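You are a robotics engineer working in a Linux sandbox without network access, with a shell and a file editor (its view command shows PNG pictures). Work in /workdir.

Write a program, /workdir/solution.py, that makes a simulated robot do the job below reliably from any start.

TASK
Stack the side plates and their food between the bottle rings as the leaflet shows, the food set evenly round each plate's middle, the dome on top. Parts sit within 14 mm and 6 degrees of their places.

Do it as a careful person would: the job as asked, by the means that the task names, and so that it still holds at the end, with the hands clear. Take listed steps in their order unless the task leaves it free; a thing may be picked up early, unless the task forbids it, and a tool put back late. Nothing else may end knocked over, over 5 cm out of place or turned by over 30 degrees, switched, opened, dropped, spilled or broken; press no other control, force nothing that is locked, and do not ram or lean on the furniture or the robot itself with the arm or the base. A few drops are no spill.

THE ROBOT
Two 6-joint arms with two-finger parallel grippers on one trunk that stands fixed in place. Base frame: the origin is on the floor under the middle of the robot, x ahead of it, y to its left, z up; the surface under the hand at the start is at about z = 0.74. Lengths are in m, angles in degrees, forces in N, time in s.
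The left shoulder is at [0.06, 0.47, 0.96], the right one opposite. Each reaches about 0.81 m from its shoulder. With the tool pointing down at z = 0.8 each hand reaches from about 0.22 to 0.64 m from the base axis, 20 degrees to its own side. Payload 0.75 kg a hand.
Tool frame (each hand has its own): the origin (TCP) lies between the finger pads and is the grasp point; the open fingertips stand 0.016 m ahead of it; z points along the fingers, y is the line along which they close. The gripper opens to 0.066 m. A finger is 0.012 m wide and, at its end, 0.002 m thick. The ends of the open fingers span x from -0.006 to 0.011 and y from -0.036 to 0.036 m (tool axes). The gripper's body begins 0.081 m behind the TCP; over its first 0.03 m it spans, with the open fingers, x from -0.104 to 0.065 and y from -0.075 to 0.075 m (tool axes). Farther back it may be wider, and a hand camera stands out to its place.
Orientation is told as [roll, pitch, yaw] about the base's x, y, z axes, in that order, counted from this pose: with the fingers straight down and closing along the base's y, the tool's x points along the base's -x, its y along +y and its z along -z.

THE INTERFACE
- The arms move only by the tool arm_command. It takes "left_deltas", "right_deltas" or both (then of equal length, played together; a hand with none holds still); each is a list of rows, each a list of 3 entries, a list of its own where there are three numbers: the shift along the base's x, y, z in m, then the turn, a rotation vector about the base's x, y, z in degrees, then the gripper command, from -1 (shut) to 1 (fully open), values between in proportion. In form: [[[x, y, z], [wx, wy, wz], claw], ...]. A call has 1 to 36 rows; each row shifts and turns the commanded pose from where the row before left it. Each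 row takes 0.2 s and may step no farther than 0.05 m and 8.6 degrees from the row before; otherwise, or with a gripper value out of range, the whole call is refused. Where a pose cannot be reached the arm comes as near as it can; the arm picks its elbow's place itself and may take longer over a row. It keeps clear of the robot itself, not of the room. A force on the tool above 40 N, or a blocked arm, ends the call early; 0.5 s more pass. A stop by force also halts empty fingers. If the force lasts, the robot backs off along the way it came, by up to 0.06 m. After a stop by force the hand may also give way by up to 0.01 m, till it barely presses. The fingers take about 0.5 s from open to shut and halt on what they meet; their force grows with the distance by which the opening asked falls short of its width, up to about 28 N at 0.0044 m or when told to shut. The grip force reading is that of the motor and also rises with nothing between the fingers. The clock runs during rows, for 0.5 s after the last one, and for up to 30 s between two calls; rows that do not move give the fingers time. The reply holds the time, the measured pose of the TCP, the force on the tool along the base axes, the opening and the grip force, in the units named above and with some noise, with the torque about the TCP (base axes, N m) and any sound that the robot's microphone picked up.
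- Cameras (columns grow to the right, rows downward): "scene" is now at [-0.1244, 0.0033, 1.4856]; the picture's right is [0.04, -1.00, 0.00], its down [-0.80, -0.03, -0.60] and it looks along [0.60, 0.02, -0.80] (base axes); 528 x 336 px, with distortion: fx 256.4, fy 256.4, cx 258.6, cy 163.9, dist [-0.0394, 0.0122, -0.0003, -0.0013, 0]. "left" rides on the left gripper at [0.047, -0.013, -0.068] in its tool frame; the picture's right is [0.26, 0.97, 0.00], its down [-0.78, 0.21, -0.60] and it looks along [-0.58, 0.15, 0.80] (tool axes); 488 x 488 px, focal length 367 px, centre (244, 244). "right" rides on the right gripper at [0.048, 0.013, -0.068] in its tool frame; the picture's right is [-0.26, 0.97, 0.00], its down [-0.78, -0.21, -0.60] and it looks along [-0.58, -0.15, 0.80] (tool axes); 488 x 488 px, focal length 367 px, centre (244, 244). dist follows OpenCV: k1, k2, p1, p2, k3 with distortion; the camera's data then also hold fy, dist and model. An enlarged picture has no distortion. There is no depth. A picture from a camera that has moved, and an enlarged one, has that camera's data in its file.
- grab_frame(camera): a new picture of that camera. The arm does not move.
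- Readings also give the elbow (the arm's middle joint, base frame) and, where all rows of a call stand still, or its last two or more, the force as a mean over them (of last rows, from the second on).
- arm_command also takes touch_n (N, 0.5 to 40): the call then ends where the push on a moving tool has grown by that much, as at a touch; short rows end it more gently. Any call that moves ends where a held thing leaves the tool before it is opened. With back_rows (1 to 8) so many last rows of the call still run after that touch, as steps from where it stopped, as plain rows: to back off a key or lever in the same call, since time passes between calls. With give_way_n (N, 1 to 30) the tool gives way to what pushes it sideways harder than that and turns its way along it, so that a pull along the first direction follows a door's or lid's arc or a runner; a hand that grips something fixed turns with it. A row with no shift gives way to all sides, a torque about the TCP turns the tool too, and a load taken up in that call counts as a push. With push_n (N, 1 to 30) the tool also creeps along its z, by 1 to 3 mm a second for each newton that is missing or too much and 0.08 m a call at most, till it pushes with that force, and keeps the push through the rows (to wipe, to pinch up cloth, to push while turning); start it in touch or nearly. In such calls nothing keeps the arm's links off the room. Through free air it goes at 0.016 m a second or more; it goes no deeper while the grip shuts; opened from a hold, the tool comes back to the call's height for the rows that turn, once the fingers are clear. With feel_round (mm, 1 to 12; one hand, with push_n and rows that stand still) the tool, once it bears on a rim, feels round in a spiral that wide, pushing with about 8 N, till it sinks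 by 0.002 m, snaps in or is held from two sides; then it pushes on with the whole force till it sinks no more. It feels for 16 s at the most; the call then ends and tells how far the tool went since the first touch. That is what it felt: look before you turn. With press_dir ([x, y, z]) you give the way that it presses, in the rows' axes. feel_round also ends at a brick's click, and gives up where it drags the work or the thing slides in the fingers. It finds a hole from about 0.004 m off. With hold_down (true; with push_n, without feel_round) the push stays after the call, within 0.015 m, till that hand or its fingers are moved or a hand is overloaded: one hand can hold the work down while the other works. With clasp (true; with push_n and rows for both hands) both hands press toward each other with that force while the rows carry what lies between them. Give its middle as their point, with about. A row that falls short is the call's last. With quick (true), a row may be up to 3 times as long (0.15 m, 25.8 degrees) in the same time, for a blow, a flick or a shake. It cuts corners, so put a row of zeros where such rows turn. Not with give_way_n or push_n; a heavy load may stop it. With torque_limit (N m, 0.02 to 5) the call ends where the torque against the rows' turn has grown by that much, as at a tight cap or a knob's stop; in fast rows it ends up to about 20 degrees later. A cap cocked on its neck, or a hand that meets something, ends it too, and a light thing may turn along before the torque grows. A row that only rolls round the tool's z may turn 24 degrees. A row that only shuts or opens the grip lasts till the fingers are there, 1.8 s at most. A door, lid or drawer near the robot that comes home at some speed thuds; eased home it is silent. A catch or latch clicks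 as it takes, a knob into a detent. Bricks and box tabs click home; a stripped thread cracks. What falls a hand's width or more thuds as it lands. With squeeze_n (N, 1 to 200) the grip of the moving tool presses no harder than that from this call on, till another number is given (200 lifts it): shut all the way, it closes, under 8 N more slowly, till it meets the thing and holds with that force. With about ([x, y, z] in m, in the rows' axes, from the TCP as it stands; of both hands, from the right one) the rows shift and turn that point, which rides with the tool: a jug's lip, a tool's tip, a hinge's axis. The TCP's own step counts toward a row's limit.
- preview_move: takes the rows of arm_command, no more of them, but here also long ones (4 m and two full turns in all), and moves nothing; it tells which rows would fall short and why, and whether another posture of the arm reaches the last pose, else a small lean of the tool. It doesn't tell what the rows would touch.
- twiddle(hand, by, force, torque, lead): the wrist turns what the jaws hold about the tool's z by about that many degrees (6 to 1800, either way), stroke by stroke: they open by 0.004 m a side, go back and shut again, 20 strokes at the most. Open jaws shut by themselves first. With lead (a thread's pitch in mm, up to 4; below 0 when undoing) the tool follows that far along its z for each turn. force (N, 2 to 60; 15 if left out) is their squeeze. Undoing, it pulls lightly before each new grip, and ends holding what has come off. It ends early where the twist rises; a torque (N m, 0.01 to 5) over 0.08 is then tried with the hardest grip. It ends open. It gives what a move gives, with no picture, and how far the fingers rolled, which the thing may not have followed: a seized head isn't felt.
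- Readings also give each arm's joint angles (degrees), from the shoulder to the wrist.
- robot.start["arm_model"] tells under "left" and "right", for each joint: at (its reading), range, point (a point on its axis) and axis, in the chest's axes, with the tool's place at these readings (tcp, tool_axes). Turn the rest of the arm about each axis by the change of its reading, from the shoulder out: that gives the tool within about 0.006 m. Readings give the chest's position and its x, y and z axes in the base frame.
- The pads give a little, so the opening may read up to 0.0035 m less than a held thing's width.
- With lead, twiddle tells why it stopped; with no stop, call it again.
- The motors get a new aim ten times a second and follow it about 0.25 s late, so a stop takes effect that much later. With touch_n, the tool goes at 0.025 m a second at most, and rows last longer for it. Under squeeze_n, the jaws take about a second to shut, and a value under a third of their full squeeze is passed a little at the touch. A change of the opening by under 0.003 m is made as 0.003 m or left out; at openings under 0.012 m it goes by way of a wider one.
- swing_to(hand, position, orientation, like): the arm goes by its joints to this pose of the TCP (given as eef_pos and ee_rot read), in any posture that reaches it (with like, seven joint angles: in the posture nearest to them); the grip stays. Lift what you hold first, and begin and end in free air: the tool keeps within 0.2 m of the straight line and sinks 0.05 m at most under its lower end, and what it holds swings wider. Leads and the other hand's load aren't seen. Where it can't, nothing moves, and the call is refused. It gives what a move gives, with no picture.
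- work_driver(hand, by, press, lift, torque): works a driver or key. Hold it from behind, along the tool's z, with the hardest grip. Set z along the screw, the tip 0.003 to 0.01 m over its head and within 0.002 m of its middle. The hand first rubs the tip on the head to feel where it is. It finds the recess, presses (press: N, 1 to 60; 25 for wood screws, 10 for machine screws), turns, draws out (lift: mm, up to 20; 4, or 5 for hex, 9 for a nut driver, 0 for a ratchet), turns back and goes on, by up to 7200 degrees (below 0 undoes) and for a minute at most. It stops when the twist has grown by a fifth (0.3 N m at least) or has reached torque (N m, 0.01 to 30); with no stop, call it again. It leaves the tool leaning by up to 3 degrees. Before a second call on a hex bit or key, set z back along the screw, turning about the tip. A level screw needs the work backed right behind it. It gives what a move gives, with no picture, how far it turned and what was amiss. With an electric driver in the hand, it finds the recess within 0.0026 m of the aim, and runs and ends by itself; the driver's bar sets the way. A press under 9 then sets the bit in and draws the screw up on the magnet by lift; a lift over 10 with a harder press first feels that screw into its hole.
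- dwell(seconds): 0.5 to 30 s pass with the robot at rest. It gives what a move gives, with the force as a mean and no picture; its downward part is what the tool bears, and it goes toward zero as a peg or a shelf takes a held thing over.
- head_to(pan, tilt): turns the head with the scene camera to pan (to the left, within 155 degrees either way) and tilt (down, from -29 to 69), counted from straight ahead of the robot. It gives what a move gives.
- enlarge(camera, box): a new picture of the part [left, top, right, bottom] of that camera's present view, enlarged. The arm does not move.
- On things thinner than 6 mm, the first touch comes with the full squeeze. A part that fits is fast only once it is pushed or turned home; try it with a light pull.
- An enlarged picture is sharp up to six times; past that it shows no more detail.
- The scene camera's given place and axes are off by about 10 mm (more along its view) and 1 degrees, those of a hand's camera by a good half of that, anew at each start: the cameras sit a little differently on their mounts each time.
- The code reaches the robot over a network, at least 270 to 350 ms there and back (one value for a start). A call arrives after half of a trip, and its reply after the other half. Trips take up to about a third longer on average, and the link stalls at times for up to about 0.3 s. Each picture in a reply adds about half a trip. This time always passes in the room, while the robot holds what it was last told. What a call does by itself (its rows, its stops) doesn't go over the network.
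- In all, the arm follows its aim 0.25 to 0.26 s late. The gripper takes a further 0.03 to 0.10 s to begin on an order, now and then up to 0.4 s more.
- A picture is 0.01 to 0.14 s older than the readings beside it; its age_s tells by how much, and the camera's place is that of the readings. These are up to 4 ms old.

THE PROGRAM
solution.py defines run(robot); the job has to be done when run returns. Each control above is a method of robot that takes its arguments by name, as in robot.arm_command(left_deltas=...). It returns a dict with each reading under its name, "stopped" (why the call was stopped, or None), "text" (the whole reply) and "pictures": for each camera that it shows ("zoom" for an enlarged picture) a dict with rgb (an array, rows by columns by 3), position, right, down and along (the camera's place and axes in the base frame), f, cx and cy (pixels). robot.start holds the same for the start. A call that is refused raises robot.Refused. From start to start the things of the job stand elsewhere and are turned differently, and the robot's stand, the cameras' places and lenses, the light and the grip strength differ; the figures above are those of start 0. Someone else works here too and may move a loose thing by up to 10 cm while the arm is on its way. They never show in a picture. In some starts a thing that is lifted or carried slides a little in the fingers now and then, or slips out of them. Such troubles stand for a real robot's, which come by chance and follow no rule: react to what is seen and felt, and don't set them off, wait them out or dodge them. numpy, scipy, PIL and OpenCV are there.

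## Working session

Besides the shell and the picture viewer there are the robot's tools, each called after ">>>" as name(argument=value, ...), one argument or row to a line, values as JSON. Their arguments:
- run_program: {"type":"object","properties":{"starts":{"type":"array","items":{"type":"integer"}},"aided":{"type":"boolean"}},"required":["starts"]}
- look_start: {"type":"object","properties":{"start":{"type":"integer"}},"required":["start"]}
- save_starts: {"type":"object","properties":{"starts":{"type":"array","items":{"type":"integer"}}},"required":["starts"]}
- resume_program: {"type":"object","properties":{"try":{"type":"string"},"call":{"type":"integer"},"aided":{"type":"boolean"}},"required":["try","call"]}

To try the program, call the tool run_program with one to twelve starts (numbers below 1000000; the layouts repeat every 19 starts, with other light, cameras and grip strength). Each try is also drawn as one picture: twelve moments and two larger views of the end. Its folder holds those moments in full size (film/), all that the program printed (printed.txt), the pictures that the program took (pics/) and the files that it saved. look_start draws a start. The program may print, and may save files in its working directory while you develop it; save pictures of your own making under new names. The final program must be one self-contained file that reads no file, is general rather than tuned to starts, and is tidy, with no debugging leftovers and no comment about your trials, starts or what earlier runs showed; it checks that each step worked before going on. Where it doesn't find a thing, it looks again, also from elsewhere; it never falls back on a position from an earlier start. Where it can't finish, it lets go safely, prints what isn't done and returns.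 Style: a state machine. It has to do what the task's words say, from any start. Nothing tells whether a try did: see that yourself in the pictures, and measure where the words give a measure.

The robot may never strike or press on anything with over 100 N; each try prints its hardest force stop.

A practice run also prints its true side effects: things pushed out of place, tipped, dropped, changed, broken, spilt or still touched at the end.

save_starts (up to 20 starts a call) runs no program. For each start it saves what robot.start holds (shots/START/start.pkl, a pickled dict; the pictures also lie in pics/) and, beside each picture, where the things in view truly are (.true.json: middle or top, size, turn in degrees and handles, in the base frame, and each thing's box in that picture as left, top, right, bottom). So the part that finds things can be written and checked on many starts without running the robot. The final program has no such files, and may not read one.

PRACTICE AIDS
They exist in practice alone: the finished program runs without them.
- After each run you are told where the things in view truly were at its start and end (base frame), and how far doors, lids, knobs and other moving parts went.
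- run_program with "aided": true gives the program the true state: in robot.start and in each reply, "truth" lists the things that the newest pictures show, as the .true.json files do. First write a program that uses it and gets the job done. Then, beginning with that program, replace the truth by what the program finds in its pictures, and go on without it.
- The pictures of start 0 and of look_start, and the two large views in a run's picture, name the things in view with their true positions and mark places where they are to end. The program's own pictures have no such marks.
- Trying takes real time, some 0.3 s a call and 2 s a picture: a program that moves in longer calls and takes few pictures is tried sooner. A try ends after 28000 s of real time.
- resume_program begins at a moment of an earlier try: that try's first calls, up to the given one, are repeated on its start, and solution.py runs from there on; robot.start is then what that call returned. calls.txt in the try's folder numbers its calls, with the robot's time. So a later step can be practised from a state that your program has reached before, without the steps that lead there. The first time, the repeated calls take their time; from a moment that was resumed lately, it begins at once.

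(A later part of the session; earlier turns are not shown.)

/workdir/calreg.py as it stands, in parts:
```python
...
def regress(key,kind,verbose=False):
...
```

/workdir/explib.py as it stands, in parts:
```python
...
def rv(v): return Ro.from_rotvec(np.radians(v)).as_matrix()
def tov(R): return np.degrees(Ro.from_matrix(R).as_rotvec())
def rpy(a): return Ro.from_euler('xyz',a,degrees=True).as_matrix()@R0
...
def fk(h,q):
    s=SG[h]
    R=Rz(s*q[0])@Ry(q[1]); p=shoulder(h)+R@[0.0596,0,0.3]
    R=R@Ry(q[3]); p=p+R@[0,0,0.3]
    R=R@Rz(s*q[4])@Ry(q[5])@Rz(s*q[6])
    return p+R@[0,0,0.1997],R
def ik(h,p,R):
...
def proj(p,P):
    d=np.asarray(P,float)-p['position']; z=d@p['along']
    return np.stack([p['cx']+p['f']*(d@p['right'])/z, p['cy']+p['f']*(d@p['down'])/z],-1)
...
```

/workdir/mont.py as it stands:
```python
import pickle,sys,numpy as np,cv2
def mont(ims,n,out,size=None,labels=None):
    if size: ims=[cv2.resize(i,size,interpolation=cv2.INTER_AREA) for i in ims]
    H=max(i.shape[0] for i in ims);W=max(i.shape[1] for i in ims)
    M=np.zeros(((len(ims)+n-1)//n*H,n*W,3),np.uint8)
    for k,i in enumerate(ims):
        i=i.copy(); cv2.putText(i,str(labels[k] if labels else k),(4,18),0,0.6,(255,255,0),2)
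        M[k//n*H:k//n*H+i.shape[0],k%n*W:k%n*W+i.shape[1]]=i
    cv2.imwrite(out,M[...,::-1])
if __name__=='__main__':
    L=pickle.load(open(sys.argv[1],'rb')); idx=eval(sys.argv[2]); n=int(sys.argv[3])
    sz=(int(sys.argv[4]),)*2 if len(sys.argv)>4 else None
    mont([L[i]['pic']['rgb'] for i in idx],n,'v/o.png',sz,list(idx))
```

>>> run_program(
  starts=[0,11],
)

```text
start 0: the program ran to its end; ended at 200 s after 128 calls; force stops 0; side effects: none; picture: runs/008_start0/film.png
truly, at the start (base frame, m): navy side plate middle [0.574, -0.143, 0.75], turned -88.0 degrees; pale blue side plate middle [0.58, 0.109, 0.75], turned -91.0 degrees; patterned side plate middle [0.69, -0.382, 0.75], turned -89.0 degrees; bottle ring middle [0.46, 0.328, 0.77], turned -84.0 degrees; bottle ring middle [0.372, 0.134, 0.77], turned -93.0 degrees; bottle dome middle [0.447, -0.439, 0.792], turned 107.0 degrees; apple piece middle [0.407, -0.063, 0.764], turned -94.0 degrees; apple piece middle [0.351, -0.065, 0.764], turned -94.0 degrees; apple piece middle [0.412, -0.148, 0.764], turned -88.0 degrees; brownie middle [0.299, -0.131, 0.758], turned 86.0 degrees; brownie middle [0.433, -0.294, 0.76], turned -157.0 degrees; mini pepper middle [0.354, -0.215, 0.761], turned 5.0 degrees; mini pepper middle [0.311, -0.295, 0.752], turned 112.0 degrees; snack board middle [0.381, -0.154, 0.745], turned -88.0 degrees
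truly, at the end (base frame, m): navy side plate middle [0.574, -0.143, 0.75], turned -88.0 degrees; pale blue side plate middle [0.58, 0.109, 0.75], turned -91.0 degrees; patterned side plate middle [0.69, -0.382, 0.75], turned -89.0 degrees; bottle ring middle [0.46, 0.328, 0.77], turned -84.0 degrees; bottle ring middle [0.372, 0.134, 0.77], turned -93.0 degrees; bottle dome middle [0.447, -0.439, 0.792], turned 107.0 degrees; apple piece middle [0.407, -0.063, 0.764], turned -94.0 degrees; apple piece middle [0.351, -0.065, 0.764], turned -94.0 degrees; apple piece middle [0.412, -0.148, 0.764], turned -88.0 degrees; brownie middle [0.299, -0.131, 0.758], turned 86.0 degrees; brownie middle [0.433, -0.294, 0.76], turned -157.0 degrees; mini pepper middle [0.354, -0.215, 0.761], turned 5.0 degrees; mini pepper middle [0.311, -0.295, 0.752], turned 112.0 degrees; snack board middle [0.381, -0.154, 0.745], turned -88.0 degrees

start 11: the program ran to its end; ended at 192 s after 128 calls; force stops 0; side effects: none; picture: runs/008_start11/film.png
truly, at the start (base frame, m): navy side plate middle [0.551, -0.148, 0.75], turned -92.0 degrees; pale blue side plate middle [0.532, 0.102, 0.75], turned -78.0 degrees; patterned side plate middle [0.581, -0.468, 0.75], turned -84.0 degrees; bottle ring middle [0.326, 0.228, 0.77], turned -88.0 degrees; bottle ring middle [0.322, 0.011, 0.77], turned -95.0 degrees; bottle dome middle [0.337, -0.56, 0.792], turned -48.0 degrees; apple piece middle [0.363, -0.116, 0.764], turned -96.0 degrees; apple piece middle [0.307, -0.116, 0.764], turned -96.0 degrees; apple piece middle [0.365, -0.201, 0.764], turned -90.0 degrees; brownie middle [0.288, -0.194, 0.763], turned 56.0 degrees; brownie middle [0.365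, -0.291, 0.763], turned -85.0 degrees; mini pepper middle [0.568, -0.304, 0.751], turned 11.0 degrees; mini pepper middle [0.294, -0.277, 0.761], turned 87.0 degrees; snack board middle [0.333, -0.205, 0.745], turned -90.0 degrees
truly, at the end (base frame, m): navy side plate middle [0.551, -0.148, 0.75], turned -92.0 degrees; pale blue side plate middle [0.532, 0.102, 0.75], turned -78.0 degrees; patterned side plate middle [0.581, -0.468, 0.75], turned -84.0 degrees; bottle ring middle [0.326, 0.228, 0.77], turned -88.0 degrees; bottle ring middle [0.322, 0.011, 0.77], turned -95.0 degrees; bottle dome middle [0.337, -0.56, 0.792], turned -48.0 degrees; apple piece middle [0.363, -0.116, 0.764], turned -96.0 degrees; apple piece middle [0.307, -0.116, 0.764], turned -96.0 degrees; apple piece middle [0.365, -0.201, 0.764], turned -90.0 degrees; brownie middle [0.288, -0.194, 0.763], turned 56.0 degrees; brownie middle [0.365, -0.291, 0.763], turned -85.0 degrees; mini pepper middle [0.568, -0.304, 0.751], turned 11.0 degrees; mini pepper middle [0.294, -0.277, 0.761], turned 87.0 degrees; snack board middle [0.333, -0.205, 0.745], turned -90.0 degrees; stacking leaflet middle [0.789, 0.133, 0.873], turned -94.0 degrees
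```

```bash
cd /workdir && cat > servo.py <<'E'
import pickle,sys
from explib import *
h='right'
for s in (0,11):
    L=pickle.load(open(f'runs/008_start{s}/servo.pkl','rb'))
    pc=np.array(L[0]['read'][h+'_eef_pos']); Rc=rpy(L[0]['read'][h+'_ee_rot'])
    for i,l in enumerate(L[1:]):
        for d,w,g in l['rows']: pc=pc+d; Rc=rv(w)@Rc
        rd=l['read']; p=np.array(rd[h+'_eef_pos']); R=rpy(rd[h+'_ee_rot']); q=ik(h,p,R); qc=ik(h,pc,Rc); qt=ik(h,l['p'],l['R'])
        k=[0,1,3,4,5,6]
        if s==0 and i<54 or s==11 and i<28: print(l['tag'].ljust(6),'%6.1f'%rd['time'],'err',((p-l['p'])*1000).round(1),tov(R@l['R'].T).round(1),'q-qt',(q-qt)[k].round(2),'q-qc',(q-qc)[k].round(2) if qc is not None else None, np.round(rd[h+'_ft_force']))
E
python3 servo.py
```

```text
go0       1.9 err [-0.1 -4.6 -1.5] [-0.9 -0.5 -0. ] q-qt [ 0.01 -0.54  1.12 -0.95 -0.33  0.04] q-qc [ 0.01 -0.54  1.12 -0.95 -0.33  0.04] [ -9. -11.  -2.]
go1       3.1 err [-0.4 -0.1 -0.3] [-0.  -0.1 -0.1] q-qt [ 0.05 -0.12  0.25 -0.04 -0.19  0.13] q-qc [ 0.05 -0.68  1.39 -1.   -0.52  0.15] [-10. -11.  -3.]
go2       4.4 err [ 0.7  1.  -0.3] [ 0.1 -0.2 -0.1] q-qt [ 0.03  0.09 -0.11  0.   -0.23  0.14] q-qc [ 0.08 -0.59  1.29 -0.99 -0.75  0.28] [-10. -10.  -3.]
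go3       5.6 err [-0.1  1.1  0.7] [ 0.1  0.1 -0.1] q-qt [ 0.05  0.15 -0.38  0.15  0.21  0.18] q-qc [ 0.13 -0.44  0.91 -0.84 -0.54  0.45] [-10. -11.  -4.]
dwell     7.4 err [-0.   1.3  0.8] [ 0.1  0.1 -0.1] q-qt [ 0.06  0.2  -0.48  0.15  0.26  0.2 ] q-qc [ 0.14 -0.39  0.81 -0.84 -0.49  0.47] [ -8. -10.  -2.]
dwell    11.2 err [0.1 1.7 0.8] [ 0.2  0.  -0. ] q-qt [ 0.08  0.22 -0.51  0.17  0.2   0.12] q-qc [ 0.16 -0.38  0.78 -0.83 -0.56  0.4 ] [-8. -8. -2.]
down0    13.5 err [-0.6  1.   4.6] [ 0.4 -0.2  0.1] q-qt [ 0.09 -0.45 -0.13  0.12  0.21 -0.03] q-qc [ 0.25 -0.76  0.54 -0.69 -0.34  0.52] [1. 2. 4.]
down1    14.7 err [-0.2  0.1  0.2] [ 0.  -0.2  0.1] q-qt [ 0.09 -0.13  0.16 -0.13 -0.19  0.01] q-qc [ 0.34 -0.89  0.71 -0.82 -0.53  0.53] [1. 1. 4.]
down2    15.9 err [-1.2 -0.3 -2.3] [-0.3  0.2  0.1] q-qt [ 0.1   0.18  0.17 -0.05  0.02  0.05] q-qc [ 0.44 -0.72  0.88 -0.88 -0.51  0.57] [-5. -4.  1.]
down3    17.2 err [-2.  -1.5 -2.6] [-0.6  0.7  0.2] q-qt [ 0.04  0.3   0.07 -0.01  0.54 -0.04] q-qc [ 0.48 -0.41  0.95 -0.88  0.03  0.53] [-10.  -9.  -2.]
side0    18.4 err [ 0.1  2.4 -3. ] [ 0.1 -0.  -0.2] q-qt [ 0.16  0.42 -0.13  0.11 -0.44  0.29] q-qc [ 0.63 -0.01  0.82 -0.78 -0.41  0.82] [-4. -2. -1.]
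side1    19.6 err [-0.7 -0.2 -2.5] [-0.3  0.5 -0.2] q-qt [-0.02  0.35 -0.06  0.13  0.2   0.2 ] q-qc [ 0.62  0.34  0.77 -0.65 -0.22  1.02] [-4. -3. -3.]
side2    20.9 err [-0.  -1.  -2.1] [-0.4  0.1  0.3] q-qt [-0.01  0.25 -0.   -0.2   0.14 -0.21] q-qc [ 0.61  0.57  0.78 -0.85 -0.08  0.81] [ 2.  3. -2.]
up       22.6 err [ 1.5  0.3 -4.8] [-0.4  0.3  0.3] q-qt [-0.04  0.81 -0.42 -0.13  0.13 -0.31] q-qc [ 0.56  1.06  0.88 -0.98 -0.12  0.31] [-1.  0. -5.]
go0      24.8 err [2.5 1.9 5.1] [ 1.  -0.6 -0.3] q-qt [-0.2  -0.28 -0.51  0.68 -0.23  0.  ] q-qc [ 0.33  0.72  0.51 -0.46 -0.5   0.6 ] [13.  6.  2.]
go1      26.1 err [ 1.8 -2.3  2.9] [-0.1 -0.6 -0.1] q-qt [-0.21 -0.34 -0.06 -0.34 -0.12 -0.02] q-qc [ 0.13  0.41  0.43 -0.8  -0.61  0.59] [11.  4.  1.]
go2      27.3 err [-0.5 -0.1  3. ] [ 0.2 -0.1 -0. ] q-qt [-0.06 -0.3  -0.1   0.16  0.27 -0.03] q-qc [ 0.07  0.11  0.31 -0.63 -0.34  0.56] [4. 2. 0.]
go3      28.5 err [-1.5  0.1  2.7] [-0.1 -0.1  0.2] q-qt [ 0.17 -0.38  0.06 -0.19  0.28  0.03] q-qc [ 0.24 -0.26  0.37 -0.82 -0.06  0.59] [-3. -3. -1.]
down0    30.8 err [0.7 0.7 4.2] [-0.  -0.5  0.1] q-qt [ 0.15 -0.41 -0.19 -0.26  0.1   0.19] q-qc [ 0.38 -0.66  0.16 -1.11  0.02  0.93] [1. 0. 4.]
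down1    32.0 err [-0.5  1.4  0.1] [ 0.1 -0.1 -0. ] q-qt [ 0.17 -0.04  0.04  0.05 -0.1   0.16] q-qc [ 0.55 -0.7   0.22 -1.05 -0.09  1.09] [1. 1. 4.]
down2    33.3 err [-0.6  1.2 -0.2] [0.  0.  0.1] q-qt [ 0.16  0.02  0.01  0.01 -0.02  0.06] q-qc [ 0.71 -0.69  0.23 -1.04 -0.11  1.15] [-0.  2.  4.]
down3    34.6 err [-0.9  0.5 -0.8] [0.  0.  0.1] q-qt [ 0.1  -0.05  0.24  0.02 -0.17 -0.02] q-qc [ 0.81 -0.74  0.47 -1.02 -0.28  1.13] [2. 2. 3.]
side0    35.8 err [ 0.9 -0.4 -3.5] [-0.2  0.4  0.1] q-qt [-0.08  0.64 -0.33 -0.03  0.14 -0.19] q-qc [ 0.74 -0.1   0.14 -1.06 -0.13  0.95] [5. 2. 3.]
side1    37.1 err [ 0.1 -1.  -4.4] [ 0.1  0.7 -0.2] q-qt [-0.27  0.59 -0.03  0.37  0.03 -0.23] q-qc [ 0.47  0.49  0.1  -0.69 -0.1   0.72] [9. 4. 1.]
side2    38.4 err [ 0.  -2.3 -3.8] [-0.2  0.5 -0.1] q-qt [-0.27  0.43  0.08  0.04  0.07 -0.23] q-qc [ 0.2   0.92  0.18 -0.66 -0.03  0.5 ] [ 9.  5. -2.]
up       40.0 err [-0.4 -1.8 -3.8] [-0.3  0.6 -0. ] q-qt [-0.18  0.36  0.18  0.01  0.12 -0.13] q-qc [ 0.02  1.04  0.73 -0.62 -0.02  0.24] [-1. -1. -5.]
go0      41.7 err [3.6 1.6 5. ] [ 1.1 -0.7 -0.2] q-qt [-0.32 -0.15 -0.84  0.69 -0.15 -0.19] q-qc [-0.14  0.78  0.25 -0.27 -0.55  0.58] [14.  6.  1.]
go1      42.9 err [-0.1  0.7  2.4] [ 0.  -0.2  0.3] q-qt [ 0.14 -0.19 -0.18 -0.1   0.16 -0.18] q-qc [-0.01  0.61  0.05 -0.38 -0.39  0.41] [10.  5.  2.]
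go2      44.2 err [-1.1  0.3  2. ] [-0.1  0.1  0.3] q-qt [ 0.12 -0.2  -0.08 -0.04  0.34 -0.22] q-qc [ 0.11  0.42 -0.04 -0.41 -0.05  0.19] [ 1.  1. -1.]
go3      45.4 err [-0.8  0.5  1.9] [-0.  -0.1  0.4] q-qt [ 0.14 -0.23 -0.02 -0.08  0.16 -0.28] q-qc [ 0.25  0.2  -0.06 -0.49  0.12 -0.09] [2. 0. 2.]
down0    47.6 err [-0.9  1.1  5.1] [ 0.4 -0.6  0.3] q-qt [ 0.13 -0.91  0.37  0.11 -0.25 -0.23] q-qc [ 0.38 -0.68  0.26 -0.39 -0.09 -0.24] [1. 2. 3.]
down1    48.9 err [-1.6  0.7 -2.2] [ 0.   0.2 -0.1] q-qt [ 0.14  0.04  0.39  0.08 -0.27  0.22] q-qc [ 0.52 -0.65  0.67 -0.31 -0.37 -0.02] [-4. -2.  1.]
down2    50.2 err [-2.9 -0.4 -1.9] [-0.2  0.5 -0.2] q-qt [0.09 0.01 0.4  0.07 0.19 0.25] q-qc [ 0.6  -0.64  1.08 -0.24 -0.18  0.24] [-11.  -5.  -1.]
down3    51.4 err [-0.5 -0.4 -1.4] [-0.2  0.  -0.1] q-qt [ 0.05  0.07  0.19 -0.15 -0.12  0.21] q-qc [ 0.65 -0.57  1.27 -0.4  -0.3   0.45] [-9. -3. -1.]
side0    52.6 err [ 0.8 -0.4 -1.2] [-0.1 -0.  -0.1] q-qt [-0.05  0.22 -0.1  -0.11 -0.08  0.09] q-qc [ 0.61 -0.36  1.17 -0.51 -0.38  0.53] [-8. -3. -2.]
side1    54.0 err [ 1.  -0.1 -1. ] [ 0.1  0.1 -0.1] q-qt [-0.12  0.27 -0.23  0.12  0.01 -0.08] q-qc [ 0.49 -0.09  0.93 -0.39 -0.37  0.45] [-5. -2. -2.]
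side2    55.4 err [ 0.9 -0.2 -0.7] [ 0.1  0.1 -0.1] q-qt [-0.13  0.22 -0.22  0.12  0.04 -0.09] q-qc [ 0.36  0.13  0.71 -0.28 -0.33  0.37] [-1. -1. -2.]
up       57.1 err [ 0.7 -1.  -7. ] [-0.5  0.8 -0.4] q-qt [-0.13  1.02 -0.15 -0.06  0.14  0.28] q-qc [ 0.23  0.99  0.77 -0.32 -0.24  0.61] [-0. -1. -7.]
go0      61.1 err [ 0.9 -2.5 11.3] [ 1.5  2.7 -1.3] q-qt [-1.45  1.02 -3.61  2.41  4.35 -0.63] q-qc [-0.79  0.36 -0.42  1.17  1.23  0.2 ] [-12.  -6.  -4.]
go1      62.4 err [ 2.2  2.6 -3.4] [-0.1  0.5  0.8] q-qt [ 0.18  1.05 -0.98  0.    0.32 -0.69] q-qc [-0.62  1.38 -1.42  1.2   1.55 -0.59] [12.  5.  3.]
go2      63.6 err [-0.3  1.1 -2.3] [-0.1  0.   0.4] q-qt [ 0.2   0.17  0.18 -0.12 -0.27 -0.18] q-qc [-0.43  1.53 -1.19  1.1   1.23 -0.79] [13.  6.  1.]
go3      64.9 err [-0.9  1.1 -0.1] [ 0.  -0.2  0.4] q-qt [ 0.24 -0.21  0.34 -0.13 -0.33 -0.17] q-qc [-0.19  1.31 -0.83  0.98  0.89 -0.96] [13.  7.  1.]
dwell    66.8 err [-1.   0.9 -0.1] [ 0.  -0.2  0.4] q-qt [ 0.23 -0.25  0.4  -0.13 -0.35 -0.19] q-qc [-0.2   1.27 -0.77  0.98  0.87 -0.97] [12.  6.  1.]
dwell    70.6 err [-1.3  0.6  0.1] [ 0.1 -0.2  0.3] q-qt [ 0.17 -0.39  0.57 -0.06 -0.45 -0.14] q-qc [-0.26  1.13 -0.6   1.05  0.77 -0.93] [11.  6.  1.]
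down0    72.8 err [0.1 1.3 9.4] [ 0.4 -1.2 -0.1] q-qt [ 0.19 -1.33  0.16 -0.09 -0.11  0.33] q-qc [-0.07 -0.09 -0.66  0.98  0.74 -0.78] [2. 1. 2.]
down1    74.0 err [-1.5 -1.3 -2.4] [-0.2  0.6 -0.5] q-qt [-0.14  0.26  0.14  0.16  0.26  0.29] q-qc [-0.21  0.15 -0.49  1.14  1.   -0.49] [-7. -2. -0.]
down2    75.3 err [-1.  -1.7 -2.4] [-0.3  0.4 -0.3] q-qt [-0.14  0.22  0.2  -0.01  0.11  0.21] q-qc [-0.34  0.37 -0.31  1.13  1.12 -0.28] [-4. -1.  0.]
down3    76.6 err [-1.  -1.2 -2.4] [-0.1  0.5 -0.1] q-qt [-0.12  0.24  0.16  0.07  0.11 -0.08] q-qc [-0.46  0.61 -0.16  1.2   1.24 -0.36] [-6. -3. -3.]
side0    77.9 err [ 0.9  0.9 -2.4] [0.1 0.2 0.2] q-qt [ 0.01  0.48 -0.3   0.1  -0.04 -0.2 ] q-qc [-0.45  1.09 -0.46  1.3   1.21 -0.56] [-5. -1. -4.]
side1    79.2 err [ 1.2  0.3 -2.2] [-0.2  0.1  0.3] q-qt [ 0.06  0.48 -0.33 -0.19  0.   -0.2 ] q-qc [-0.39  1.56 -0.77  1.12  1.2  -0.76] [ 9.  3. -2.]
side2    80.4 err [1.3 0.7 1.1] [ 0.1 -0.2  0.2] q-qt [ 0.04  0.03 -0.3  -0.06  0.   -0.19] q-qc [-0.36  1.58 -1.05  1.06  1.18 -0.96] [11.  4. -3.]
up       81.8 err [-1.1 -0.6 -4.1] [-0.4  0.4 -0.3] q-qt [ 0.04  0.27  0.44 -0.11 -0.16  0.41] q-qc [-0.32  1.71 -0.34  0.93  0.89 -0.36] [-0.  0. -5.]
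go0      84.6 err [2.5 0.2 8.3] [-2.3 -1.1 -0.2] q-qt [ 0.91  0.57 -2.38 -2.52  3.01  1.59] q-qc [-0.16  0.57 -0.28  0.2   0.2  -0.59] [8. 8. 1.]
go1      85.8 err [-2.6  1.9  0.2] [-0.1 -0.4 -0.3] q-qt [ 0.69 -0.15  0.2  -0.57 -0.17  1.13] q-qc [ 0.54  0.43 -0.09 -0.37  0.04  0.53] [6. 9. 1.]
go0       2.5 err [-0.  -3.2 -2.8] [-1.1 -0.2  0.3] q-qt [ 0.12  0.02  0.45 -0.95  0.12 -0.14] q-qc [ 0.12  0.02  0.45 -0.95  0.12 -0.14] [-10. -10.  -3.]
go1       3.6 err [-1.1 -0.2 -1.4] [-0.4  0.1  0.1] q-qt [ 0.14  0.1   0.12 -0.14  0.12  0.1 ] q-qc [ 0.26  0.12  0.56 -1.09  0.25 -0.05] [-8. -7. -3.]
go2       4.8 err [-0.7  0.2 -0.7] [-0.1  0.1 -0.1] q-qt [0.08 0.06 0.04 0.01 0.06 0.15] q-qc [ 0.33  0.18  0.6  -1.09  0.31  0.11] [-9. -9. -4.]
go3       6.0 err [0.2 1.6 1.5] [ 0.1 -0.2 -0. ] q-qt [ 0.13  0.09 -0.45  0.    0.11  0.19] q-qc [ 0.46  0.26  0.15 -1.09  0.42  0.3 ] [-6. -5. -1.]
dwell     7.8 err [0.7 2.  1.5] [ 0.3 -0.3 -0.2] q-qt [ 0.09  0.06 -0.42  0.06 -0.1   0.26] q-qc [ 0.43  0.23  0.18 -1.03  0.21  0.37] [-0. -0.  0.]
dwell    11.6 err [0.9 2.2 1.4] [ 0.3 -0.3 -0.2] q-qt [ 0.1   0.13 -0.52  0.06 -0.07  0.26] q-qc [ 0.43  0.3   0.08 -1.03  0.24  0.37] [ 1. -0.  0.]
down0    13.8 err [0.1 1.1 5.8] [ 0.6 -0.5 -0.2] q-qt [ 0.03 -0.73  0.07  0.15 -0.16  0.13] q-qc [ 0.46 -0.34  0.01 -0.9   0.1   0.69] [2. 2. 4.]
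down1    14.9 err [-0.3  0.5  0.2] [ 0.2  0.  -0.1] q-qt [ 0.   -0.05  0.06  0.17 -0.1   0.07] q-qc [ 0.47 -0.4   0.09 -0.72 -0.02  0.75] [1. 2. 3.]
down2    16.1 err [-0.4  0.3 -0.8] [ 0.1  0.1 -0.1] q-qt [ 0.01  0.03  0.13  0.15 -0.15  0.05] q-qc [ 0.47 -0.37  0.22 -0.57 -0.16  0.8 ] [2. 1. 3.]
down3    17.3 err [-0.3  0.  -1.1] [ 0.  0. -0.] q-qt [ 0.02  0.01  0.21  0.04 -0.22 -0.03] q-qc [ 0.49 -0.37  0.43 -0.52 -0.39  0.77] [1. 2. 2.]
side0    18.5 err [-0.6 -0.7 -1.1] [-0.2  0.2  0.1] q-qt [ 0.01  0.07  0.11 -0.04  0.1  -0.02] q-qc [ 0.49 -0.3   0.55 -0.57 -0.29  0.74] [0. 0. 2.]
side1    19.7 err [-1.  -1.4 -1.4] [-0.5  0.3  0.1] q-qt [ 0.01  0.14  0.07 -0.13  0.36 -0.01] q-qc [ 0.5  -0.16  0.62 -0.7   0.07  0.73] [-7. -6.  0.]
side2    20.9 err [-0.3 -0.7 -1.4] [-0.3  0.1  0.2] q-qt [ 0.02  0.12  0.07 -0.15  0.08 -0.08] q-qc [ 0.53 -0.04  0.69 -0.85  0.15  0.65] [-6. -5. -1.]
up       22.4 err [  1.5  -0.1 -11.6] [-0.7  0.7  0.5] q-qt [-0.1   1.34  0.03 -0.09 -0.28 -0.63] q-qc [ 0.43  1.16  0.94 -0.93 -0.18 -0.15] [-2. -1. -5.]
go0      24.6 err [1.4 2.9 6.4] [ 0.5 -0.5 -0.7] q-qt [ 0.15 -0.2  -0.92  0.23  0.38  0.84] q-qc [ 0.54  0.93  0.11 -0.86  0.07  0.96] [13.  6.  3.]
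go1      25.8 err [-0.1  0.7  1.7] [ 0.1 -0.5 -0. ] q-qt [ 0.15 -0.34  0.2  -0.14 -0.32  0.18] q-qc [ 0.7   0.61  0.3  -1.01 -0.27  1.17] [8. 4. 1.]
go2      27.0 err [-0.5  0.2  1.7] [ 0.1 -0.3  0.5] q-qt [ 0.05 -0.31  0.15  0.01 -0.09 -0.43] q-qc [ 0.75  0.3   0.45 -1.   -0.36  0.73] [7. 4. 2.]
go3      28.2 err [-1.2 -0.4  1.8] [ 0.1 -0.1  0.4] q-qt [ 0.   -0.34  0.19  0.03  0.12 -0.38] q-qc [ 0.75 -0.04  0.62 -0.96 -0.23  0.35] [-5. -2. -2.]
down0    30.4 err [ 2.3 -0.9  6.8] [ 0.3 -0.6 -0.5] q-qt [-0.24 -0.6  -0.39  0.04  0.26  0.26] q-qc [ 0.5  -0.53  0.08 -0.96  0.06  0.78] [3. 1. 4.]
down1    31.6 err [ 0.5 -1.7  0.4] [ 0.   0.  -0.4] q-qt [-0.22 -0.09  0.07  0.01  0.02  0.18] q-qc [ 0.28 -0.63  0.17 -0.94  0.07  0.96] [1. 0. 4.]
down2    32.7 err [ 0.5 -1.6 -0.9] [-0.1  0.1 -0.4] q-qt [-0.2   0.06  0.09 -0.02 -0.05  0.2 ] q-qc [ 0.08 -0.58  0.26 -0.95  0.01  1.16] [ 1. -1.  4.]
down3    33.9 err [-0.9 -0.6 -2.5] [-0.1  0.3  0.1] q-qt [-0.02  0.18  0.21  0.01 -0.04 -0.16] q-qc [ 0.06 -0.4   0.48 -0.94 -0.04  1.  ] [-4. -3.  1.]
side0    35.1 err [ 0.8  0.  -4.5] [-0.1  0.5  0.1] q-qt [-0.11  0.76 -0.32  0.17  0.08 -0.3 ] q-qc [-0.05  0.37  0.15 -0.77  0.05  0.71] [10.  4.  1.]
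side1    36.3 err [ 0.3 -0.1 -4.3] [-0.1  0.5  0.1] q-qt [-0.09  0.66 -0.19  0.17  0.05 -0.29] q-qc [-0.14  1.02 -0.03 -0.6   0.1   0.43] [11.  5. -2.]
side2    37.5 err [-0.8  0.7  0.4] [-0.1 -0.3  0.3] q-qt [ 0.22 -0.26  0.32 -0.21 -0.33 -0.02] q-qc [ 0.07  0.76  0.32 -0.81 -0.23  0.41] [12.  5. -1.]
up       38.9 err [-2.9  0.4 -4.4] [-0.4  0.7  0.2] q-qt [ 0.22  0.26  0.46 -0.05  0.11  0.06] q-qc [ 0.29  0.8   1.09 -0.83 -0.2   0.31] [ 0. -0. -5.]
go0      40.5 err [3.7 4.8 4.7] [ 1.1 -0.2 -0. ] q-qt [-0.04  0.47 -1.72  0.89  0.59 -0.19] q-qc [ 0.41  1.12 -0.21 -0.26 -0.02  0.66] [10.  6.  1.]
go1      41.6 err [ 0.2 -0.2  1.6] [0.2 0.  0.4] q-qt [-0.09 -0.08 -0.19  0.13  0.19 -0.55] q-qc [ 0.33  1.05 -0.41 -0.13  0.17  0.12] [8. 4. 0.]
```

```bash
cd /workdir
python3 mont.py runs/004_start0/log.pkl "[27,29,31,33,35,37,39,41,43,45,47,49]" 4 440
```

```text
(no output)
```

View /workdir/v/o.png

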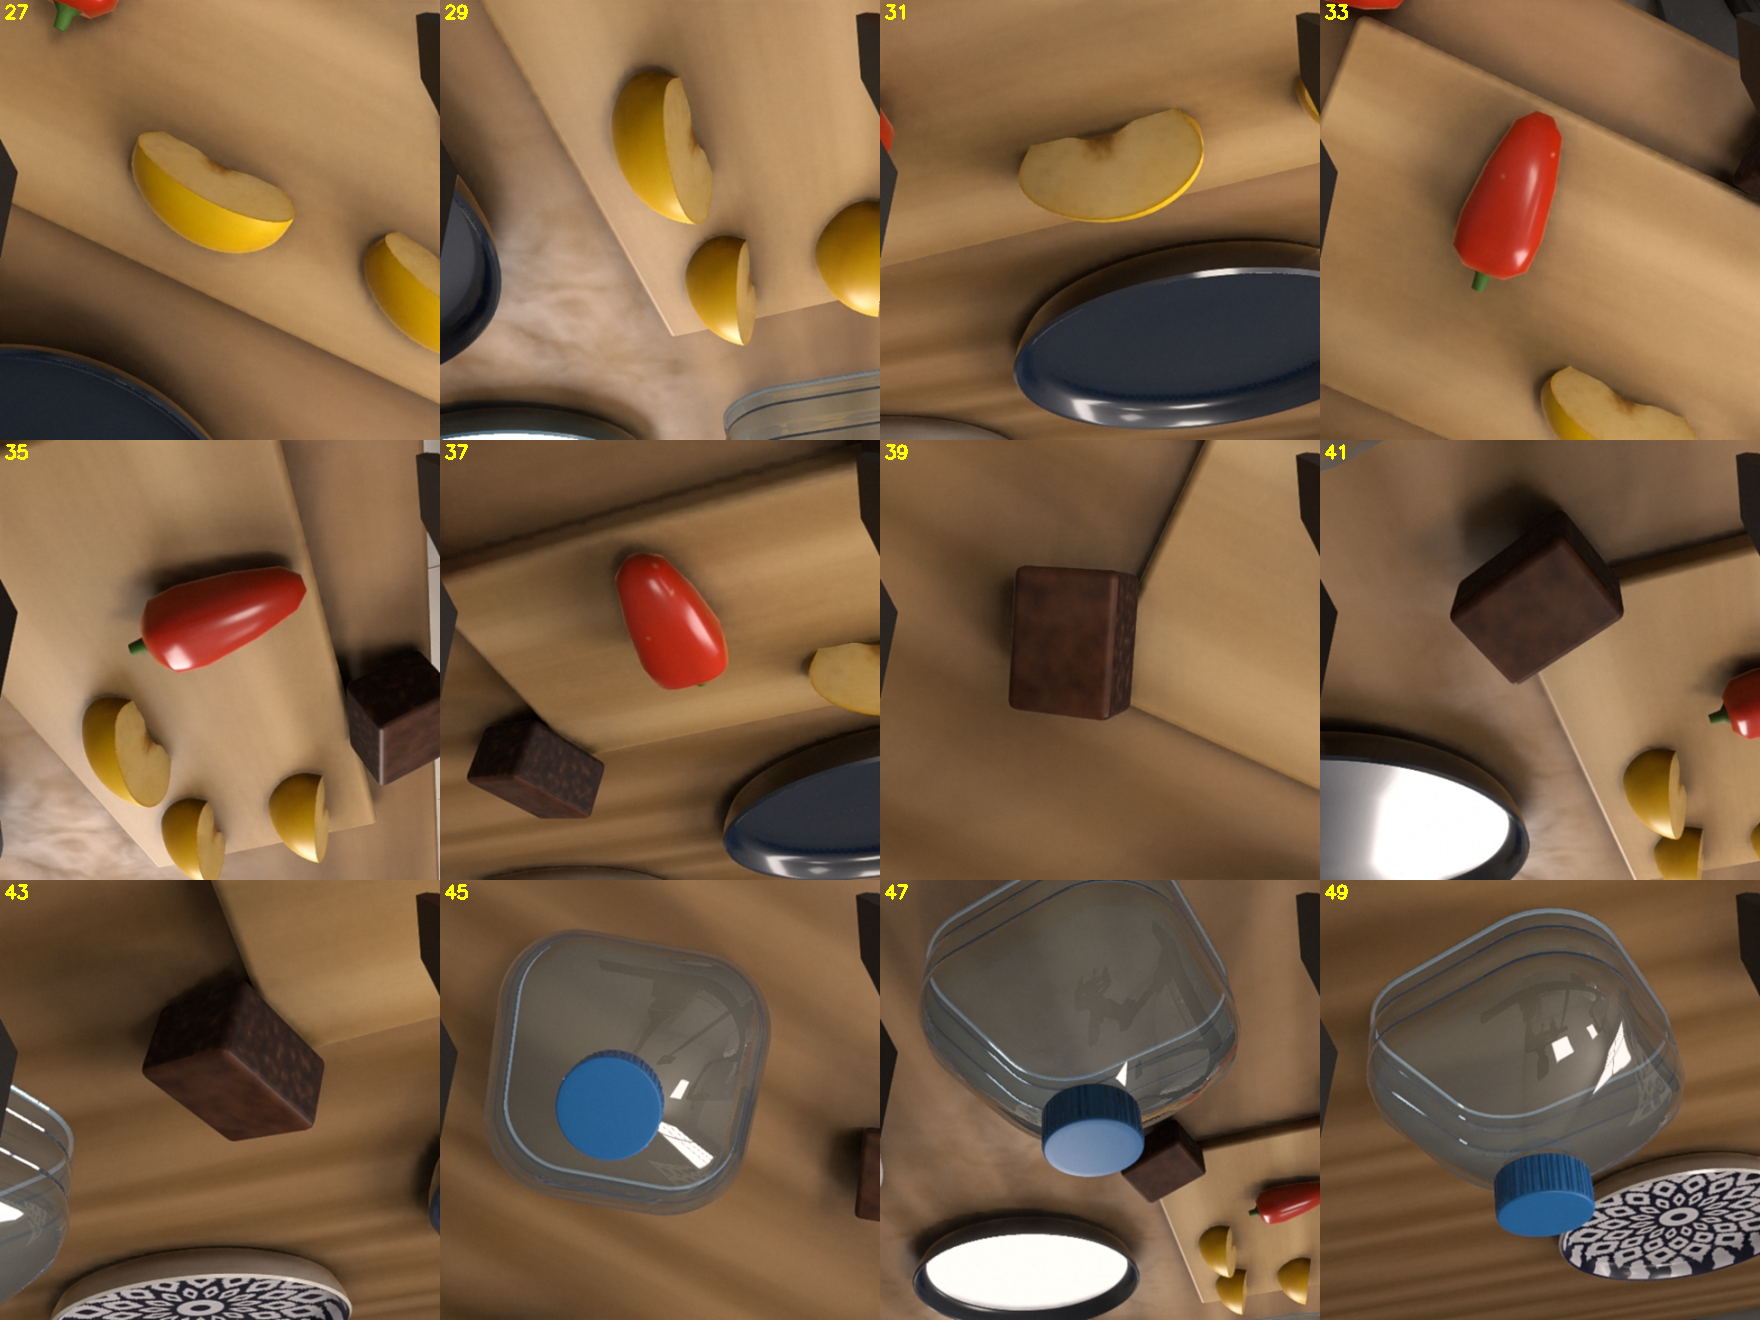

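```bash
cd /workdir && cat > /tmp/t.py <<'E'
import sys; sys.path.insert(0,'/workdir')
from calreg import *
np.set_printoptions(linewidth=200)
for k in D:
    regress(k,'g',True); regress(k,'gB',True)
for s in range(19):
    st=pickle.load(open(f'shots/{s}/start.pkl','rb'))
    e=[]
    for h in('left','right'):
        p,R=fk(h,np.array(st[h+'_joint angles'])); e+=[np.linalg.norm(p-st[h+'_eef_pos'])*1000,np.linalg.norm(tov(R@rpy(st[h+'_ee_rot']).T))]
    print(s,np.round(e,1),st['chest position'],st['left_eef_pos'],st['right_eef_pos'],st['pictures']['left']['f'],st['pictures']['scene']['f'])
print({k:(v if k not in('pictures','text','arm_model') else '..') for k,v in st.items()}); print({k:v for k,v in st['pictures']['scene'].items() if k!='rgb'}); print({k:v for k,v in st['pictures']['left'].items() if k!='rgb'}); print(st['arm_model']['right'])
E
python3 /tmp/t.py
```

```text
(0, 'right') g     LOO med m 1.91 med|r| [1.11 1.57 1.37 0.29 0.21 0.11]
     [ -1.36   0.59  -1.57   3.1    1.65  -1.91   1.61   0.84 -11.52   0.03  -0.32  -1.    -0.     0.14  -0.59  -0.08]
(0, 'right') gB    LOO med m 1.21 med|r| [1.05 1.04 0.99 0.16 0.2  0.08]
     [ -0.71   0.88  -0.43   3.1    1.55  -1.79   0.5    1.51 -10.4   -0.06  -0.15  -0.83   0.    -0.05   0.44   0.27   2.05  -2.83  -0.29   0.33  -0.76  -0.32]
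(0, 'left') g     LOO med m 1.10 med|r| [0.46 0.45 1.14 0.07 0.13 0.07]
     [ 0.32 -0.17  0.1  -1.11  0.31  1.29  7.83  4.02  1.81  0.02  0.14 -0.78 -0.   -0.05  0.48  0.14]
(0, 'left') gB    LOO med m 0.98 med|r| [0.66 0.58 0.86 0.1  0.12 0.07]
     [ 0.22 -0.66  0.21 -1.14  0.4   1.27  8.28  3.88  1.04 -0.03  0.08 -0.81  0.01 -0.07  0.09  0.06  0.65 -0.6  -0.91  0.19  0.37 -0.1 ]
(4, 'right') g     LOO med m 1.49 med|r| [0.66 1.05 1.67 0.14 0.21 0.06]
     [-0.07 -0.25  0.41  0.1  -0.44  0.81 -2.55 -0.15 -1.8   0.21  0.4   0.36  0.01 -0.02 -0.03 -0.12]
(4, 'right') gB    LOO med m 1.37 med|r| [0.9  1.06 1.39 0.15 0.2  0.07]
     [-0.17  0.79 -0.12  0.22 -0.35  0.69 -3.14 -0.77 -0.96  0.13  0.42  0.28 -0.04 -0.04 -0.12  0.11 -3.32 -0.68  0.86 -0.05 -0.31 -0.08]
(4, 'left') g     LOO med m 1.52 med|r| [0.74 0.64 1.04 0.1  0.1  0.08]
     [ 1.1  -0.28  0.55 -2.68 -0.47 -1.28 -7.29 -3.1   8.8  -0.23 -0.07  0.38  0.02 -0.11  0.52 -0.01]
(4, 'left') gB    LOO med m 1.28 med|r| [0.77 0.62 0.84 0.09 0.11 0.07]
     [ 0.53 -0.16  0.2  -2.6  -0.39 -1.3  -7.09 -1.88  8.69 -0.21 -0.1   0.71  0.   -0.09  0.01  0.03 -2.31 -1.85 -0.43  0.16  0.11 -0.24]
(11, 'right') g     LOO med m 2.04 med|r| [1.7  1.22 1.36 0.28 0.2  0.11]
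     [ 0.47 -0.64  0.79 -0.98 -0.87 -2.09 -5.04 -1.06 -3.98 -0.05 -0.19 -0.9   0.05 -0.08  0.04  0.2 ]
(11, 'right') gB    LOO med m 1.34 med|r| [1.08 0.91 0.94 0.1  0.2  0.08]
     [ 0.19  0.15  1.1  -0.72 -1.36 -2.27 -5.28 -1.57 -1.71 -0.13 -0.21 -0.91  0.01 -0.07  0.31  0.33 -1.62  0.53  4.61 -0.08 -0.61  0.08]
(11, 'left') g     LOO med m 2.19 med|r| [0.93 0.77 1.06 0.13 0.14 0.13]
     [-0.4   0.78 -0.58 -0.18  1.58  0.72 -3.2   5.23  6.77 -0.15 -0.43 -0.27 -0.03 -0.01 -0.4  -0.05]
(11, 'left') gB    LOO med m 1.48 med|r| [0.67 0.69 0.94 0.1  0.18 0.08]
     [-0.01  0.81 -0.02  0.08  1.31  0.83 -3.08  3.96  8.91 -0.09 -0.48 -0.49 -0.03 -0.03  0.33  0.17  4.17  1.63  3.35  0.04 -0.46  0.  ]
0 [0.8 0.1 0.5 0.1] [0.0002, 0.0001, 0.9599] [0.3399, 0.0942, 0.9893] [0.3599, -0.2125, 1.0593] 367.2 256.4
1 [0.5 0.1 0.6 0.1] [0.0002, -0.0, 0.96] [0.3341, 0.1153, 1.0475] [0.3728, -0.1867, 0.9998] 367.2 253.2
2 [0.2 0.1 0.6 0.1] [-0.0002, 0.0001, 0.96] [0.3282, 0.1313, 0.9887] [0.3322, -0.1172, 0.9963] 367.2 245.7
3 [0.2 0.1 0.2 0.1] [0.0002, 0.0, 0.9599] [0.3427, 0.0866, 0.9807] [0.418, -0.2865, 1.0063] 367.2 236.4
4 [0.3 0.1 0.5 0.1] [-0.0002, 0.0001, 0.96] [0.4254, 0.3493, 0.9855] [0.278, -0.0781, 1.0357] 367.2 215.0
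5 [0.4 0.1 0.4 0.1] [0.0001, -0.0001, 0.96] [0.3865, 0.2288, 0.9763] [0.2801, -0.0672, 1.0312] 367.2 224.7
6 [0.4 0.1 0.5 0.1] [-0.0001, -0.0003, 0.9599] [0.286, 0.0427, 1.0458] [0.3589, -0.2726, 1.0208] 367.2 264.7
7 [0.7 0.2 0.3 0.1] [0.0001, -0.0001, 0.9601] [0.2817, 0.0655, 1.0692] [0.3658, -0.2015, 1.0376] 367.2 255.7
8 [0.5 0.2 0.4 0.1] [-0.0001, 0.0002, 0.96] [0.2816, 0.0659, 1.056] [0.3131, -0.1629, 1.0675] 367.2 215.1
9 [0.7 0.1 0.7 0.1] [0.0, -0.0001, 0.9599] [0.4554, 0.3565, 0.9727] [0.3474, -0.0529, 0.9824] 367.2 228.2
10 [0.7 0.1 0.2 0.1] [-0.0, -0.0002, 0.9601] [0.3137, 0.1639, 1.0409] [0.2748, -0.0889, 1.0724] 367.2 245.5
11 [0.4 0.1 0.4 0. ] [0.0, -0.0, 0.9601] [0.3479, 0.0527, 0.9782] [0.3648, -0.3113, 1.0517] 367.2 223.2
12 [0.6 0.2 0.6 0.1] [-0.0, 0.0002, 0.9601] [0.348, 0.0563, 0.9757] [0.3632, -0.2059, 0.976] 367.2 236.4
13 [0.2 0.1 0.2 0.1] [0.0001, 0.0002, 0.9599] [0.3454, 0.2359, 1.064] [0.2845, -0.045, 1.0635] 367.2 247.0
14 [0.4 0.1 0.4 0.1] [0.0001, -0.0, 0.9601] [0.34, 0.0963, 0.9682] [0.3553, -0.2197, 1.053] 367.2 269.6
15 [0.5 0.  0.2 0.1] [0.0, 0.0001, 0.96] [0.3867, 0.2459, 1.0413] [0.2831, -0.0536, 1.0534] 367.2 233.3
16 [0.4 0.1 0.3 0. ] [0.0002, 0.0001, 0.9599] [0.3451, 0.0737, 0.9925] [0.4711, -0.357, 1.0163] 367.2 282.3
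17 [0.7 0.1 0.4 0. ] [0.0, -0.0003, 0.9602] [0.3489, 0.0516, 1.0169] [0.3747, -0.3039, 1.0657] 367.2 268.4
18 [0.3 0.1 0.6 0.1] [-0.0001, -0.0003, 0.9601] [0.3371, 0.1046, 0.9856] [0.3773, -0.2863, 1.0381] 367.2 236.0
{'stopped': None, 'text': '..', 'time': 0.0, 'left_eef_pos': [0.3371, 0.1046, 0.9856], 'left_ee_rot': [1.0, 0.8, -0.2], 'left_ft_force': [0.8, -0.1, -0.5], 'left_moment': [-0.01, -0.01, 0.01], 'left_width': 0.066, 'left_gripper_force': 0.0, 'left_joint angles': [52.8, 21.4, 0.0, 74.8, 0.0, 85.2, 52.6], 'left_elbow': [0.16, 0.3391, 1.2178], 'right_eef_pos': [0.3773, -0.2863, 1.0381], 'right_ee_rot': [-0.6, 1.0, 0.2], 'right_ft_force': [-0.1, 0.8, 0.4], 'right_moment': [-0.06, 0.04, -0.03], 'right_width': 0.066, 'right_gripper_force': 0.0, 'right_joint angles': [30.1, 2.3, 0.0, 91.4, 0.0, 87.4, 29.8], 'right_elbow': [0.1221, -0.4339, 1.2569], 'chest position': [-0.0001, -0.0003, 0.9601], 'chest axes': [[1.0, 0.0, 0.0], [0.0, 1.0, 0.0], [0.0, 0.0, 1.0]], 'head pan, tilt': [-11.7, 58.9], 'pictures': '..', 'arm_model': '..'}
{'position': array([-0.133 , -0.0154,  1.4778]), 'right': array([-0.2028, -0.9792,  0.    ]), 'down': array([-0.8388,  0.1737, -0.516 ]), 'along': array([ 0.5053, -0.1047, -0.8566]), 'f': 236.0, 'cx': 258.6, 'cy': 163.9, 'fy': 236.0, 'dist': array([-0.0394,  0.0122, -0.0003, -0.0013,  0.    ]), 'model': 'radial', 'age_s': 0.1}
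{'position': array([0.29  , 0.0901, 1.0537]), 'right': array([-0.2529,  0.9672,  0.0217]), 'down': array([0.7852, 0.192 , 0.5887]), 'along': array([ 0.5653,  0.166 , -0.808 ]), 'f': 367.2, 'cx': 244.0, 'cy': 244.0, 'age_s': 0.095}
{'at': [30.06, 2.3, 0.0, 91.43, 0.01, 87.44, 29.85], 'range': [[-175.0, 175.0], [-104.0, 70.0], [0.0, 0.0], [2.0, 178.0], [-175.0, 175.0], [-105.0, 126.0], [-175.0, 175.0]], 'point': [[0.06, -0.47, -0.048], [0.06, -0.47, 0.0], [0.06, -0.47, 0.0], [0.1219, -0.4342, 0.2974], [0.2946, -0.3342, 0.2844], [0.381, -0.2842, 0.2779], [0.3791, -0.2853, 0.1731]], 'axis': [[0.0, 0.0, 1.0], [-0.5009, 0.8655, 0.0], [0.0, 0.0, 0.0], [-0.5009, 0.8655, 0.0], [0.8637, 0.4998, -0.065], [-0.5009, 0.8655, 0.0001], [-0.0177, -0.0101, -0.9998]], 'slides': [False, False, False, False, False, False, False], 'tcp': [0.3775, -0.2863, 0.0782], 'tool_axes': [[-0.9999, -0.0028, 0.017], [-0.003, 0.9999, -0.0101], [-0.0169, -0.0101, -0.9998]]}
```

```bash
cd /workdir && cat > /tmp/t.py <<'E'
import sys; sys.path.insert(0,'/workdir')
from calreg import *
from mont import mont
ims=[];out={}
for k in D:
    s,h=k; _,th=regress(k,'gB')
    L=[l for l in pickle.load(open(f'runs/006_start{s}/log.pkl','rb')) if l['cam']==h]
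    im=np.percentile([l['pic']['rgb'] for l in L],75,axis=0).astype(np.uint8)
    im=(255*(im/255.)**.5).astype(np.uint8)
    l=L[0]; p=l['pic']; R=rpy(l['read'][h+'_ee_rot']); t=np.array(l['read'][h+'_eef_pos'])
    c=dict(p); Rm=rv(th[9:12]); c['position']=R.T@(p['position']-t)+th[6:9]/1000
    for a in('right','down','along'): c[a]=Rm@R.T@p[a]
    out[k]=(im.copy(),{a:b for a,b in c.items() if a!='rgb'},l['read'][h+'_width'])
    for sy in(-1,1):
        for x in(-.006,.006):
            for y in(.033,.035):
                u=proj(c,[x,sy*y,.016])-.5; cv2.circle(im,tuple(np.round(u).astype(int)),1,(0,255,0),-1)
    ims.append(im)
pickle.dump(out,open('v/fing.pkl','wb'))
mont(ims,3,'v/o.png',None,[str(k) for k in D])
E
python3 /tmp/t.py >/dev/null
```

```text
(no output)
```

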